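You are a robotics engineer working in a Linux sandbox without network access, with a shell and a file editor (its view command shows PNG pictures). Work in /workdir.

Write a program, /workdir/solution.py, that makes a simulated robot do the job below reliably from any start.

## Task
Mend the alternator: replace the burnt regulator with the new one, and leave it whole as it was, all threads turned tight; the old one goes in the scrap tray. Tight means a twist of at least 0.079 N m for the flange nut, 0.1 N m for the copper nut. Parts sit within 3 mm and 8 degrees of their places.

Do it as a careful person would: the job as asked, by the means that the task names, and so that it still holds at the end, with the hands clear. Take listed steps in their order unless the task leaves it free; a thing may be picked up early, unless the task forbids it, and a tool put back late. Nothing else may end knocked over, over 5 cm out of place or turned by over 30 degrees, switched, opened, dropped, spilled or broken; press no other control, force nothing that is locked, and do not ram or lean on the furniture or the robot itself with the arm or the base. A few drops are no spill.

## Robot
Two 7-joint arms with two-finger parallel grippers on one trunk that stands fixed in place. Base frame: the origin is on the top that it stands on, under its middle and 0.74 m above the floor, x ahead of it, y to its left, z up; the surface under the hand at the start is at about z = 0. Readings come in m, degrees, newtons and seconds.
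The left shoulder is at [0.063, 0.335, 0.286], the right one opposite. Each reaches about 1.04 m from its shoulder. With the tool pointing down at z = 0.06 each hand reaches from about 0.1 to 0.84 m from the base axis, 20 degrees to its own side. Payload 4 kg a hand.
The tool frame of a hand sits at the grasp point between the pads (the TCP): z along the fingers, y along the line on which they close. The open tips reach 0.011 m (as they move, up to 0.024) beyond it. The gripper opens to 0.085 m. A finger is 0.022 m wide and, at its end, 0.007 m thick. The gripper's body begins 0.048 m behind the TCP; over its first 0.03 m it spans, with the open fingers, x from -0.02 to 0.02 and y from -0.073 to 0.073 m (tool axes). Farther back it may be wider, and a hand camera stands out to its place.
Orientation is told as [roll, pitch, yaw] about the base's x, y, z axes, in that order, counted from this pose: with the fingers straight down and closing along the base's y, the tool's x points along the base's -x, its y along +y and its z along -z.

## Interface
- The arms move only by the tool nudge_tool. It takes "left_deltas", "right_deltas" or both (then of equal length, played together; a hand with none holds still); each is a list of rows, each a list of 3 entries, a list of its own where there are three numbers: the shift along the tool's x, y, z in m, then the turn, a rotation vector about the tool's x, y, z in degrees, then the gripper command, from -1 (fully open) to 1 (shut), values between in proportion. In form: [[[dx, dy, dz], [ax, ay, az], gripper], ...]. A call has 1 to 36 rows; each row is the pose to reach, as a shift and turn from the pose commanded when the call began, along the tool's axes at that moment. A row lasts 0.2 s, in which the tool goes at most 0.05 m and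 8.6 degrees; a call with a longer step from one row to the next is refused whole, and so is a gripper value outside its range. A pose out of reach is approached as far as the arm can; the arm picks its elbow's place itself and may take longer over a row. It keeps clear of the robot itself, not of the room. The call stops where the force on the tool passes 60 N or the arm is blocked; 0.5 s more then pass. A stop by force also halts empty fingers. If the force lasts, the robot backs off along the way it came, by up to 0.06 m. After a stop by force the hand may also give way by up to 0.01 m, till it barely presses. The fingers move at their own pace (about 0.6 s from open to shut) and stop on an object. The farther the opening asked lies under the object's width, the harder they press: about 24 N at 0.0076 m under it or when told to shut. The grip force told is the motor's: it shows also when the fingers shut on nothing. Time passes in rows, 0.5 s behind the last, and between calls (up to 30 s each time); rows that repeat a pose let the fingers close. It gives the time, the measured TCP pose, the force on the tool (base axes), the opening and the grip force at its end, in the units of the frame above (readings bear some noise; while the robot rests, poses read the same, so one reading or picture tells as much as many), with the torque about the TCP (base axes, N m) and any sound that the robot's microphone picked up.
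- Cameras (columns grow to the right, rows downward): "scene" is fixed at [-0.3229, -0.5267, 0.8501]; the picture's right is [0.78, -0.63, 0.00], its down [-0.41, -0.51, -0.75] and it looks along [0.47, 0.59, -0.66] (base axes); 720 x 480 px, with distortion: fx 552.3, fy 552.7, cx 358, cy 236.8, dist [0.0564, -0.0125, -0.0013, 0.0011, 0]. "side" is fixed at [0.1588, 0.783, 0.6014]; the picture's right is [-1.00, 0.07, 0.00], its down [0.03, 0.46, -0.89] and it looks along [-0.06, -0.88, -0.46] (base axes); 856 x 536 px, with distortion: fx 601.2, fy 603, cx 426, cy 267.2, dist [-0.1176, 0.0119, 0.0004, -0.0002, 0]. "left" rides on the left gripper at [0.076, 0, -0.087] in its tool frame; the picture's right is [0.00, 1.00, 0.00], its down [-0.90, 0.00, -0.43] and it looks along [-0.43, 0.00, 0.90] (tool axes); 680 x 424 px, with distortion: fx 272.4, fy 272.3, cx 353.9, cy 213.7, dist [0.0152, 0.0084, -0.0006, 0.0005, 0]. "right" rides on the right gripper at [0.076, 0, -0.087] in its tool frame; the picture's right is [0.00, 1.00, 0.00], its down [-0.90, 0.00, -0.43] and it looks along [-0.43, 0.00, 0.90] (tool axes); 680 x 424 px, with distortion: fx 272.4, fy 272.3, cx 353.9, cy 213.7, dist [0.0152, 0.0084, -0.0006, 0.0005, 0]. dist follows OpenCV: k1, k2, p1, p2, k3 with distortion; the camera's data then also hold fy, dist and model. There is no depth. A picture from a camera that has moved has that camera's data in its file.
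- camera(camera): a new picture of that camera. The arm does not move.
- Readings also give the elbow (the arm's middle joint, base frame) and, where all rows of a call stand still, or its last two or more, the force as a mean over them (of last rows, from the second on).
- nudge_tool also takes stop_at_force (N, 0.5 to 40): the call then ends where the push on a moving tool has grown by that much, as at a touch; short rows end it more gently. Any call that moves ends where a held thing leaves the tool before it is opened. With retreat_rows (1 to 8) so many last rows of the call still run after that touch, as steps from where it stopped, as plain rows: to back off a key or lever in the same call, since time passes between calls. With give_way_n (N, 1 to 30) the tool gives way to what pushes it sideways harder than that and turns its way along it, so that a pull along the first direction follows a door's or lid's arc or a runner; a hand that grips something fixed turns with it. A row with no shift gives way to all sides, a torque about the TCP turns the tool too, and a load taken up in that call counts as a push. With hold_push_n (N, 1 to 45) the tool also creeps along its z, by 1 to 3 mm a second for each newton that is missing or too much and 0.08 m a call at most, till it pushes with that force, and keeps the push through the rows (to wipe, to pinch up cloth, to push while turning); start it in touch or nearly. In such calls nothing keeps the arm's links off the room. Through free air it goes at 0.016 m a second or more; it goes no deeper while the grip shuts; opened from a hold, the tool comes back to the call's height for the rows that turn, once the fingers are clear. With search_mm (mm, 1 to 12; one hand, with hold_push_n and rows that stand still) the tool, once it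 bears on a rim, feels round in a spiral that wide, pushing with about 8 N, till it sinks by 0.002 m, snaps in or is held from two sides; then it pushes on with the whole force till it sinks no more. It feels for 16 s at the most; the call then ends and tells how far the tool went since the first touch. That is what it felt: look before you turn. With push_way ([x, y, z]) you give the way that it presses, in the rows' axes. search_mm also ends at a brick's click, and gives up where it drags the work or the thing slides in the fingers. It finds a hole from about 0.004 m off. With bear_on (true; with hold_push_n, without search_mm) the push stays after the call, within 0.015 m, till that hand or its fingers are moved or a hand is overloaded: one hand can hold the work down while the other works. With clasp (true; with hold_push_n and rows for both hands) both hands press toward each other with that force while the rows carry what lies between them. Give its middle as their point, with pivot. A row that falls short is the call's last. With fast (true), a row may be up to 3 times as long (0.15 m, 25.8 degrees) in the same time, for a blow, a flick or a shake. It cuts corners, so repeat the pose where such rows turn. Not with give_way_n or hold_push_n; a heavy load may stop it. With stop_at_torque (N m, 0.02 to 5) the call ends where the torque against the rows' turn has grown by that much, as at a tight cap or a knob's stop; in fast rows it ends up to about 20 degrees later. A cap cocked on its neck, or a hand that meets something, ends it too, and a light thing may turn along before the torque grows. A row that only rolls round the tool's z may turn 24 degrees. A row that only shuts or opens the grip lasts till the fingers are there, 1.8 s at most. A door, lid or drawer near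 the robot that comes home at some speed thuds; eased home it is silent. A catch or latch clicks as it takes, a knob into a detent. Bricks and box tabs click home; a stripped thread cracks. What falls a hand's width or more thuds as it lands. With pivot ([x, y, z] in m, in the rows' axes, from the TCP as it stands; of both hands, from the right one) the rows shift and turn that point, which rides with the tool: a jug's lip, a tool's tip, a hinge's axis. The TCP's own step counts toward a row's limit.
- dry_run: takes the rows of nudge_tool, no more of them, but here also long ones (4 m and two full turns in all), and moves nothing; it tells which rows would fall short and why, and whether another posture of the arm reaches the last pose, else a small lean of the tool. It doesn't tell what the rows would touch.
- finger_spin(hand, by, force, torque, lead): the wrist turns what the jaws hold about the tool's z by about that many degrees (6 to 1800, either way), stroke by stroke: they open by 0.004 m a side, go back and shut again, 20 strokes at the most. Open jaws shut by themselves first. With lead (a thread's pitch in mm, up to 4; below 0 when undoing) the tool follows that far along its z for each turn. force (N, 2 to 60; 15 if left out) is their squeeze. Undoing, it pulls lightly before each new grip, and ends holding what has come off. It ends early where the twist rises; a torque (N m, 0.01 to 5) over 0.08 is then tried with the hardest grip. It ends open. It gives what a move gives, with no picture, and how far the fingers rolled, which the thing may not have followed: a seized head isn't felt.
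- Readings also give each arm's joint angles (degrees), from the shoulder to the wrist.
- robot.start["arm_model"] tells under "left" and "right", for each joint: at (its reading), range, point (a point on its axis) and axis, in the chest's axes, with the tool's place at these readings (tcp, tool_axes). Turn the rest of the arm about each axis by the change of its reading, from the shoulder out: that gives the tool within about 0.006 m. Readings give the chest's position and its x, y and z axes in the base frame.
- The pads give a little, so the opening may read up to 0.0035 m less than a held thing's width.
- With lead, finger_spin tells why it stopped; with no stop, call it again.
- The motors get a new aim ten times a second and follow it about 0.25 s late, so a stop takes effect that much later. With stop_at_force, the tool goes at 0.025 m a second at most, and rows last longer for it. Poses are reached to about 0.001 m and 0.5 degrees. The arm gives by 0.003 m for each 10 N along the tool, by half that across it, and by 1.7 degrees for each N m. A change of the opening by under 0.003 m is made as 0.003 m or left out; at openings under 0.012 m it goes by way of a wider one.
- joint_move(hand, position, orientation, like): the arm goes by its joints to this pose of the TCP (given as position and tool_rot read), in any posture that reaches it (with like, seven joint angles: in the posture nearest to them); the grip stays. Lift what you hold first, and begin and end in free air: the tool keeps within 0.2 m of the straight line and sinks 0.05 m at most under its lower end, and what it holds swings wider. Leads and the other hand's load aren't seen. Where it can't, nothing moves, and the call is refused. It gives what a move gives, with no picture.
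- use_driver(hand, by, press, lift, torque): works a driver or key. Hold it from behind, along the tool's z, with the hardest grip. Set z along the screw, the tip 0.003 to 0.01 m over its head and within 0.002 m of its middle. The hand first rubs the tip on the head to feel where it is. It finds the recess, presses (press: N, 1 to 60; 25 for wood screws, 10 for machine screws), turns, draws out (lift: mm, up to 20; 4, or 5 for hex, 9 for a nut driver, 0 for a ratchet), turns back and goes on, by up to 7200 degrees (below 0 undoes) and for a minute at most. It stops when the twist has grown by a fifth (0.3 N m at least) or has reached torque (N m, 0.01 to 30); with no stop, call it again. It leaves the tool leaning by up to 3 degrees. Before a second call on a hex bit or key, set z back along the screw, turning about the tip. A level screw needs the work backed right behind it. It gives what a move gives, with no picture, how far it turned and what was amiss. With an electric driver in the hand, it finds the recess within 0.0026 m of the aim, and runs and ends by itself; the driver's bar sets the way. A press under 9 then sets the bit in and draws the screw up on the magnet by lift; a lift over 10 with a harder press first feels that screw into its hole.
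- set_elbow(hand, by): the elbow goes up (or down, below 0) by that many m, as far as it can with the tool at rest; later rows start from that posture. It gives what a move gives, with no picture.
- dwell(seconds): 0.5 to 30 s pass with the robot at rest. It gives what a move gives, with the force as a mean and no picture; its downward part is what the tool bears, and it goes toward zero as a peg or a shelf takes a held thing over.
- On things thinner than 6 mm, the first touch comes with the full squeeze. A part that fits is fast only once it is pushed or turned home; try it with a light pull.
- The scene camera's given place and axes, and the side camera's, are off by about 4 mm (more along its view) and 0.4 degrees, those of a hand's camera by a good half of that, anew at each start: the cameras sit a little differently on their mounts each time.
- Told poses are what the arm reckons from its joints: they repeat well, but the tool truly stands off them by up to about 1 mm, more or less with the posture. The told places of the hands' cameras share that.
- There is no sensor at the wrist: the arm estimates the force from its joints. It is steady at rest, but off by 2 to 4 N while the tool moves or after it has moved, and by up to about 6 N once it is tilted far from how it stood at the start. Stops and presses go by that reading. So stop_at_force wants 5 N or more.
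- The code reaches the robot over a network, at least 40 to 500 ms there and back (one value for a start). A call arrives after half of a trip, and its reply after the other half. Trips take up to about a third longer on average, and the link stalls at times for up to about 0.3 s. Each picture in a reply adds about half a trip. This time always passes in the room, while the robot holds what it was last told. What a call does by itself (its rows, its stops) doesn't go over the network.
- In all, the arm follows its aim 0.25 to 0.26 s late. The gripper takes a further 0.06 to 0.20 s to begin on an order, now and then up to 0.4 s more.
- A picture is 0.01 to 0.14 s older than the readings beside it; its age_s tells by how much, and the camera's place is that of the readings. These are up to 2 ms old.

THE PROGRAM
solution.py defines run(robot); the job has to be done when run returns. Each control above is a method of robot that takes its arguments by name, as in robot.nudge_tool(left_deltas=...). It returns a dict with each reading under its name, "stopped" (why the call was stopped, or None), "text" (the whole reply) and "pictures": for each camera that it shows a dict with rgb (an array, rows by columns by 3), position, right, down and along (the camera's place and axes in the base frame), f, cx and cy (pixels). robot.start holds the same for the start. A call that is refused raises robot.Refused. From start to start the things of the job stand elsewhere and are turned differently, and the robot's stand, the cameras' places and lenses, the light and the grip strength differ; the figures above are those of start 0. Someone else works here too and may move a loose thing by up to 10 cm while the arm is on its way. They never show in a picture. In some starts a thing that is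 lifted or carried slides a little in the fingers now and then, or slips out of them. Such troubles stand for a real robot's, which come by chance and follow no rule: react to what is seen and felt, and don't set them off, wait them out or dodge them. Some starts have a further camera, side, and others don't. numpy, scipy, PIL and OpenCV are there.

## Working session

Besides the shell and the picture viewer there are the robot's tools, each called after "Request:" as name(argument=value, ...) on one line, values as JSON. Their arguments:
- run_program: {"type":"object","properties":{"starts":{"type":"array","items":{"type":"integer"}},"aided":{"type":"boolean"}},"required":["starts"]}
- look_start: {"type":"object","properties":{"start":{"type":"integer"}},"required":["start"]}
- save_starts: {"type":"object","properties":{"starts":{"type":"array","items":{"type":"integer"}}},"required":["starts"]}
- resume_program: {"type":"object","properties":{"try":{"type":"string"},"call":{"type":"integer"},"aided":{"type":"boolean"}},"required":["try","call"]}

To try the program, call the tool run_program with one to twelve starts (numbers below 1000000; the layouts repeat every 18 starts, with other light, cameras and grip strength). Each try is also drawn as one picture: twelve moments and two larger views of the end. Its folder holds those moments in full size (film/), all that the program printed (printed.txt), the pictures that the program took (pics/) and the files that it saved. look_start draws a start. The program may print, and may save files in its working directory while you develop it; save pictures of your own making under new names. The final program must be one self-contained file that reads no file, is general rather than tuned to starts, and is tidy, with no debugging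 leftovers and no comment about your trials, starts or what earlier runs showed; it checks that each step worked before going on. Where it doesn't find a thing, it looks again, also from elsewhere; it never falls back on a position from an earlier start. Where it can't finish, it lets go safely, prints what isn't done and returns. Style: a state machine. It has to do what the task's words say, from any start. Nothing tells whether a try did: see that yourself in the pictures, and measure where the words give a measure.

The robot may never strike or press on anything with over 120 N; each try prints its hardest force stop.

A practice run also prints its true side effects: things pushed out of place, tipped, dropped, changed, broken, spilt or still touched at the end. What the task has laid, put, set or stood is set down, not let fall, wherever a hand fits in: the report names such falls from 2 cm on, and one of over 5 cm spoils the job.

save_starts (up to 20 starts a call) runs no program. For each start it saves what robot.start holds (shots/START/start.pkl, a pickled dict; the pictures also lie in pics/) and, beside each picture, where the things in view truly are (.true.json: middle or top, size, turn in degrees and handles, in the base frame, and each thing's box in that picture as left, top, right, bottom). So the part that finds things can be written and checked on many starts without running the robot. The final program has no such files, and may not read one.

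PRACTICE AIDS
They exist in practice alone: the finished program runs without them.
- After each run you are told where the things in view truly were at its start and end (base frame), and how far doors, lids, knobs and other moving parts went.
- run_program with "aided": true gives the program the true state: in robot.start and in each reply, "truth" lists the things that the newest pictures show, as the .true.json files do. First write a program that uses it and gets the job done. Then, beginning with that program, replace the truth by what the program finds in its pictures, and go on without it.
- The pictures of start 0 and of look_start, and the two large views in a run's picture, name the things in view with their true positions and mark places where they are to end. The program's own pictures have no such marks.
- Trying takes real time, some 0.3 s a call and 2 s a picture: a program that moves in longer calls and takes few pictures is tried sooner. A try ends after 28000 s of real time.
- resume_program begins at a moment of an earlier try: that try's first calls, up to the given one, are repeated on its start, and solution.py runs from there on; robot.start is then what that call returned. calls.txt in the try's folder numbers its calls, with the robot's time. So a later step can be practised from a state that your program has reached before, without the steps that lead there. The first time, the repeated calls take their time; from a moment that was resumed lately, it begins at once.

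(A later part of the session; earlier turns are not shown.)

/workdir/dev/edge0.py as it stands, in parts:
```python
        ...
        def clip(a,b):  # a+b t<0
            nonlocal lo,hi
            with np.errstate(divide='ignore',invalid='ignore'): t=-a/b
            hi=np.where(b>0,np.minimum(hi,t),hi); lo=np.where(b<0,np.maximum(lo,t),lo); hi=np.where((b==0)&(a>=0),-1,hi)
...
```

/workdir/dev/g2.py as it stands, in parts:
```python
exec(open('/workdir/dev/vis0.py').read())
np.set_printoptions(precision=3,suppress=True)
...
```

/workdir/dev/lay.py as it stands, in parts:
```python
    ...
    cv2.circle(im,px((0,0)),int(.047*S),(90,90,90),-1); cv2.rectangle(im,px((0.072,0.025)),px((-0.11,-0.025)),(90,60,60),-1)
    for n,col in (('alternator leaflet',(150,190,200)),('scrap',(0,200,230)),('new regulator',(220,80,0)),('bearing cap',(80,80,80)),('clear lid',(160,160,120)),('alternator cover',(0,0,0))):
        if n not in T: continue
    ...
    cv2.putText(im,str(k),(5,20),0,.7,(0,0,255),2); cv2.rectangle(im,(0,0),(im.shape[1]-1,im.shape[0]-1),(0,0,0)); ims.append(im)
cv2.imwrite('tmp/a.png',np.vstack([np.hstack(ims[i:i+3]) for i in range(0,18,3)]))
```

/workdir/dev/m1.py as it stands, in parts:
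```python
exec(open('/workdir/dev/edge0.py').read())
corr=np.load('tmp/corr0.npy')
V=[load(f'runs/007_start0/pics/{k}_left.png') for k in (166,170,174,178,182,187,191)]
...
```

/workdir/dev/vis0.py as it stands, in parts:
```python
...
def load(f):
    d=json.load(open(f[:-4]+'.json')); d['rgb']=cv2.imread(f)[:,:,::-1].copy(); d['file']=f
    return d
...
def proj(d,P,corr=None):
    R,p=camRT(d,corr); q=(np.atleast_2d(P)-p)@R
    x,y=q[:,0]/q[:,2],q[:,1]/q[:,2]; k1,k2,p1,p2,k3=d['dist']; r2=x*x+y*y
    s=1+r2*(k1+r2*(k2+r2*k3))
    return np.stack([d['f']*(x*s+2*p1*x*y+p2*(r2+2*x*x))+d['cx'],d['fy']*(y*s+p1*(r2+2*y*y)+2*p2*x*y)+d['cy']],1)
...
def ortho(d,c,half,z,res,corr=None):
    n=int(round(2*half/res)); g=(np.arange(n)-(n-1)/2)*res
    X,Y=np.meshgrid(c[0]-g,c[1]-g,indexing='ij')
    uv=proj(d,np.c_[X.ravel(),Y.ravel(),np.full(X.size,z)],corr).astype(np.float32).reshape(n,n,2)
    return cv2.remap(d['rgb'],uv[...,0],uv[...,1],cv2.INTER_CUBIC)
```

View /workdir/tmp/c.png

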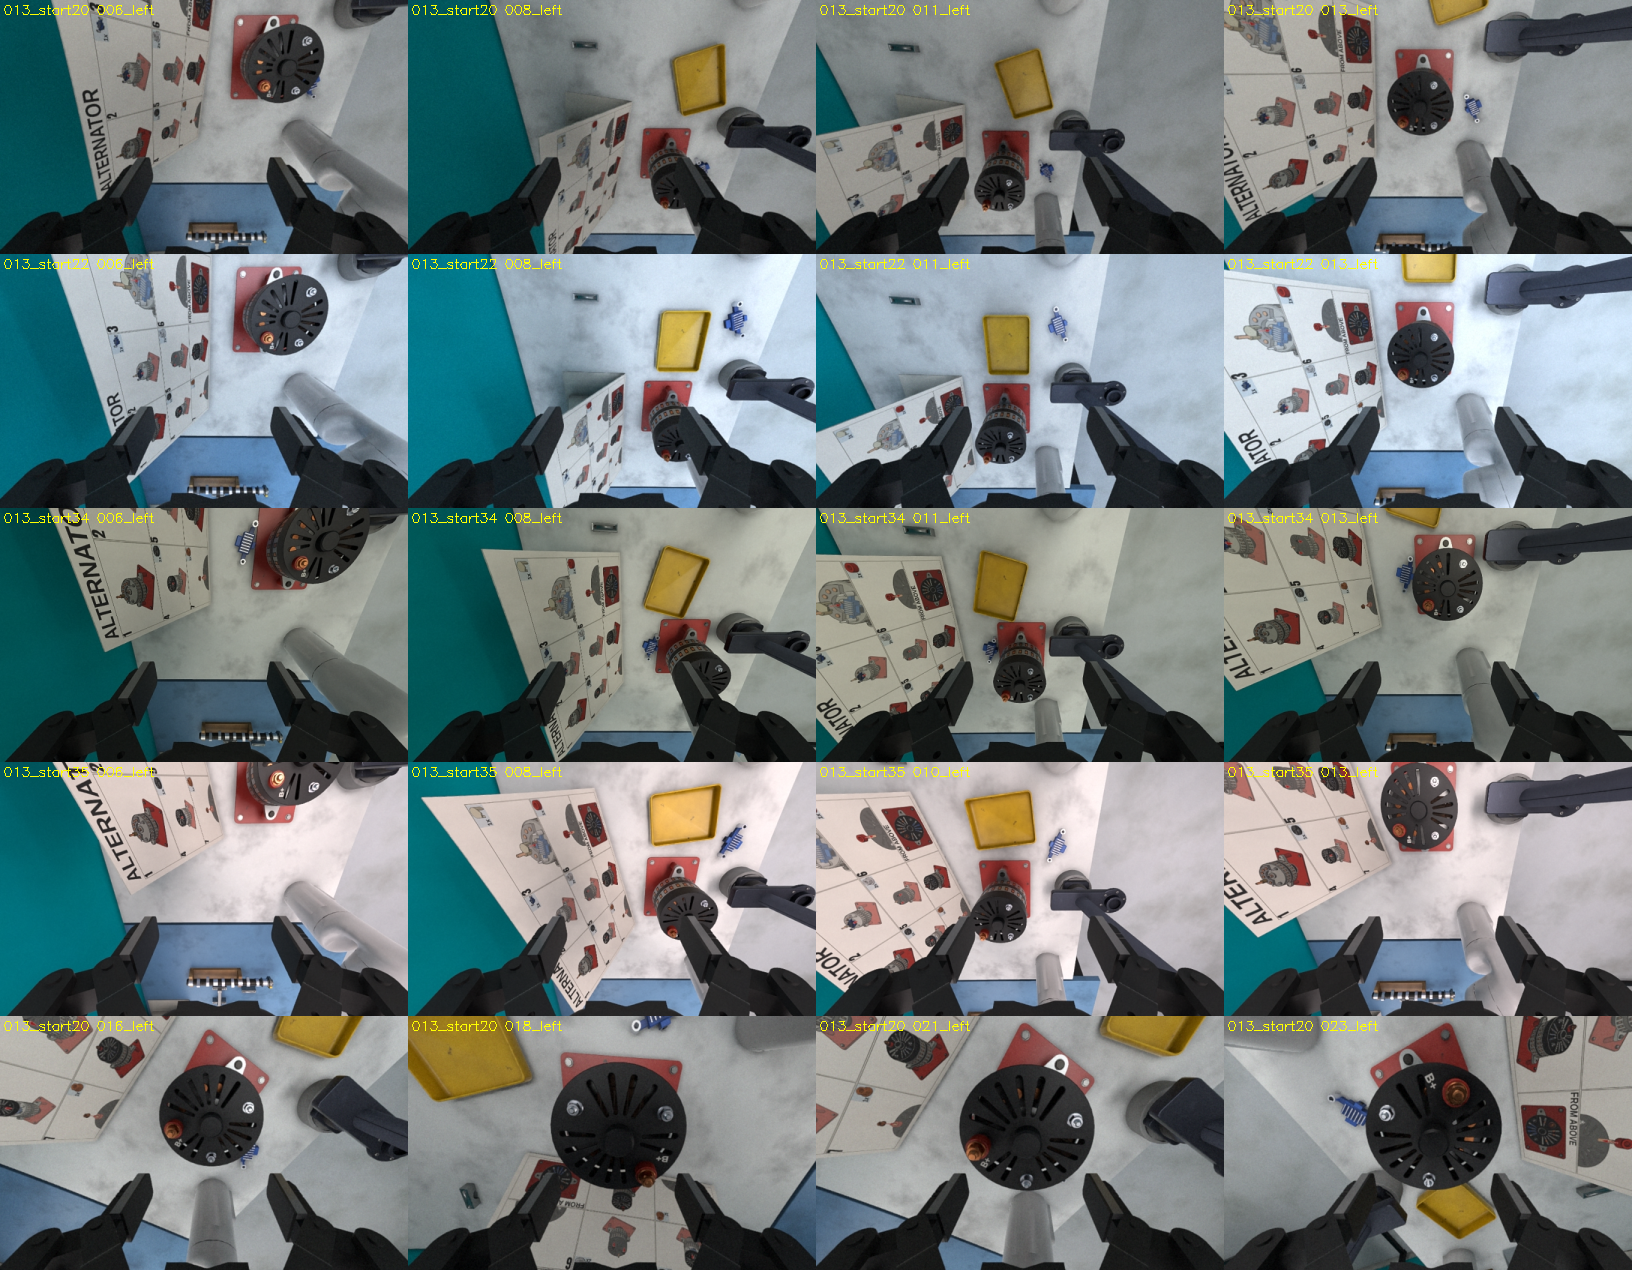

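```bash
cd /workdir && cat > dev/g3.py <<'EOF'
exec(open('/workdir/dev/vis0.py').read())
import os
def face(d,t,top):
    a=math.radians(t['yaw']+90); R=np.array([[math.cos(a),-math.sin(a),0],[math.sin(a),math.cos(a),0],[0,0,1]])
    Y,Z=np.meshgrid(0.23-np.arange(690)/1500,0.285-np.arange(450)/1500); X=-0.0965+Z/0.265*top
    P=np.stack([X,Y,Z],-1).reshape(-1,3)@R.T+[*t['centre'][:2],0]
    uv=proj(d,P).astype(np.float32).reshape(450,690,2); im=cv2.remap(d['rgb'],uv[...,0],uv[...,1],cv2.INTER_LINEAR).astype(np.float32)
    im[(uv[...,1]>250)|(uv[...,1]<1)|(uv[...,0]<1)|(uv[...,0]>678)]=np.nan; return im
import warnings; warnings.simplefilter('ignore')
D=[(load(f),json.load(open(r+'/truth.json'))['alternator leaflet']) for r in glob.glob('runs/013_*') for f in sorted(glob.glob(r+'/pics/0*_left.png'))[1:5]]
best=None
for top in (0.12,0.134,0.15,0.165,0.18,0.193):
    m=np.nanmedian([ (lambda i:i/np.nanmedian(i,(0,1)))(face(d,t,top)) for d,t in D],0); s=np.nanmean(np.abs(np.diff(m[40:-40,40:-40],axis=0))**2); print(top,s)
    if best is None or s>best[0]: best=s,m
im=np.nan_to_num(best[1]*200).clip(0,255).astype(np.uint8)[...,::-1].copy()
for y in range(-200,201,50): cv2.putText(im,str(y),(int((230-y)*1.5)-10,445),0,.4,(255,0,0)); cv2.line(im,(int((230-y)*1.5),425),(int((230-y)*1.5),432),(255,0,0))
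for z in range(0,280,50): cv2.putText(im,str(z),(0,int((285-z)*1.5)+4),0,.4,(255,0,0))
m=best[1]; red=((m[...,0]-m[...,1:].max(2))/m[...,0]>0.25).astype(np.uint8); red=cv2.morphologyEx(red,cv2.MORPH_CLOSE,np.ones((9,9)))
n,lab,st,ce=cv2.connectedComponentsWithStats(red)
for k in range(1,n):
    if st[k,4]>150: print('red y,z',round(230-ce[k,0]/1.5),round(285-ce[k,1]/1.5),'size',(st[k,2:4]/1.5).round(),st[k,4]/2.25)
corr=np.load('tmp/corr0.npy'); P='runs/010_start0/pics/'
o=[ortho(load(P+'245_left.png'),(0.4205,0.3698),0.07,0.032,0.0002,corr),ortho(load(P+'262_left.png'),(0.1505,0.070),0.07,0.161,0.0002,corr)]
o=[(255*(i[...,::-1]/255.)**.55).astype(np.uint8) for i in o]
for i in o:
    for r in (20,40,60): cv2.ellipse(i,(350,350),(r*5,r*5),0,100,125,(0,255,0))
    cv2.drawMarker(i,(350,350),(0,255,0))
cv2.imwrite('tmp/a.png',np.vstack([np.hstack([im,np.zeros((450,710,3),np.uint8)]),np.hstack(o)]))
EOF
python3 dev/g3.py
```

```text
0.12 0.00057936687
0.134 0.0007065795
0.15 0.0009706015
0.165 0.0014978925
0.18 0.0014832607
0.193 0.0013637223
red y,z 139 175 size [71. 32.] 1183.111111111111
red y,z 2 171 size [54. 23.] 614.2222222222222
red y,z -189 148 size [15. 13.] 132.44444444444446
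red y,z -132 115 size [13. 21.] 177.77777777777777
red y,z 3 96 size [54. 23.] 582.2222222222222
red y,z 138 95 size [49. 21.] 449.77777777777777
red y,z 80 73 size [11. 10.] 72.44444444444444
red y,z -133 42 size [91. 56.] 3024.0
red y,z 2 28 size [69. 29.] 1091.111111111111
```

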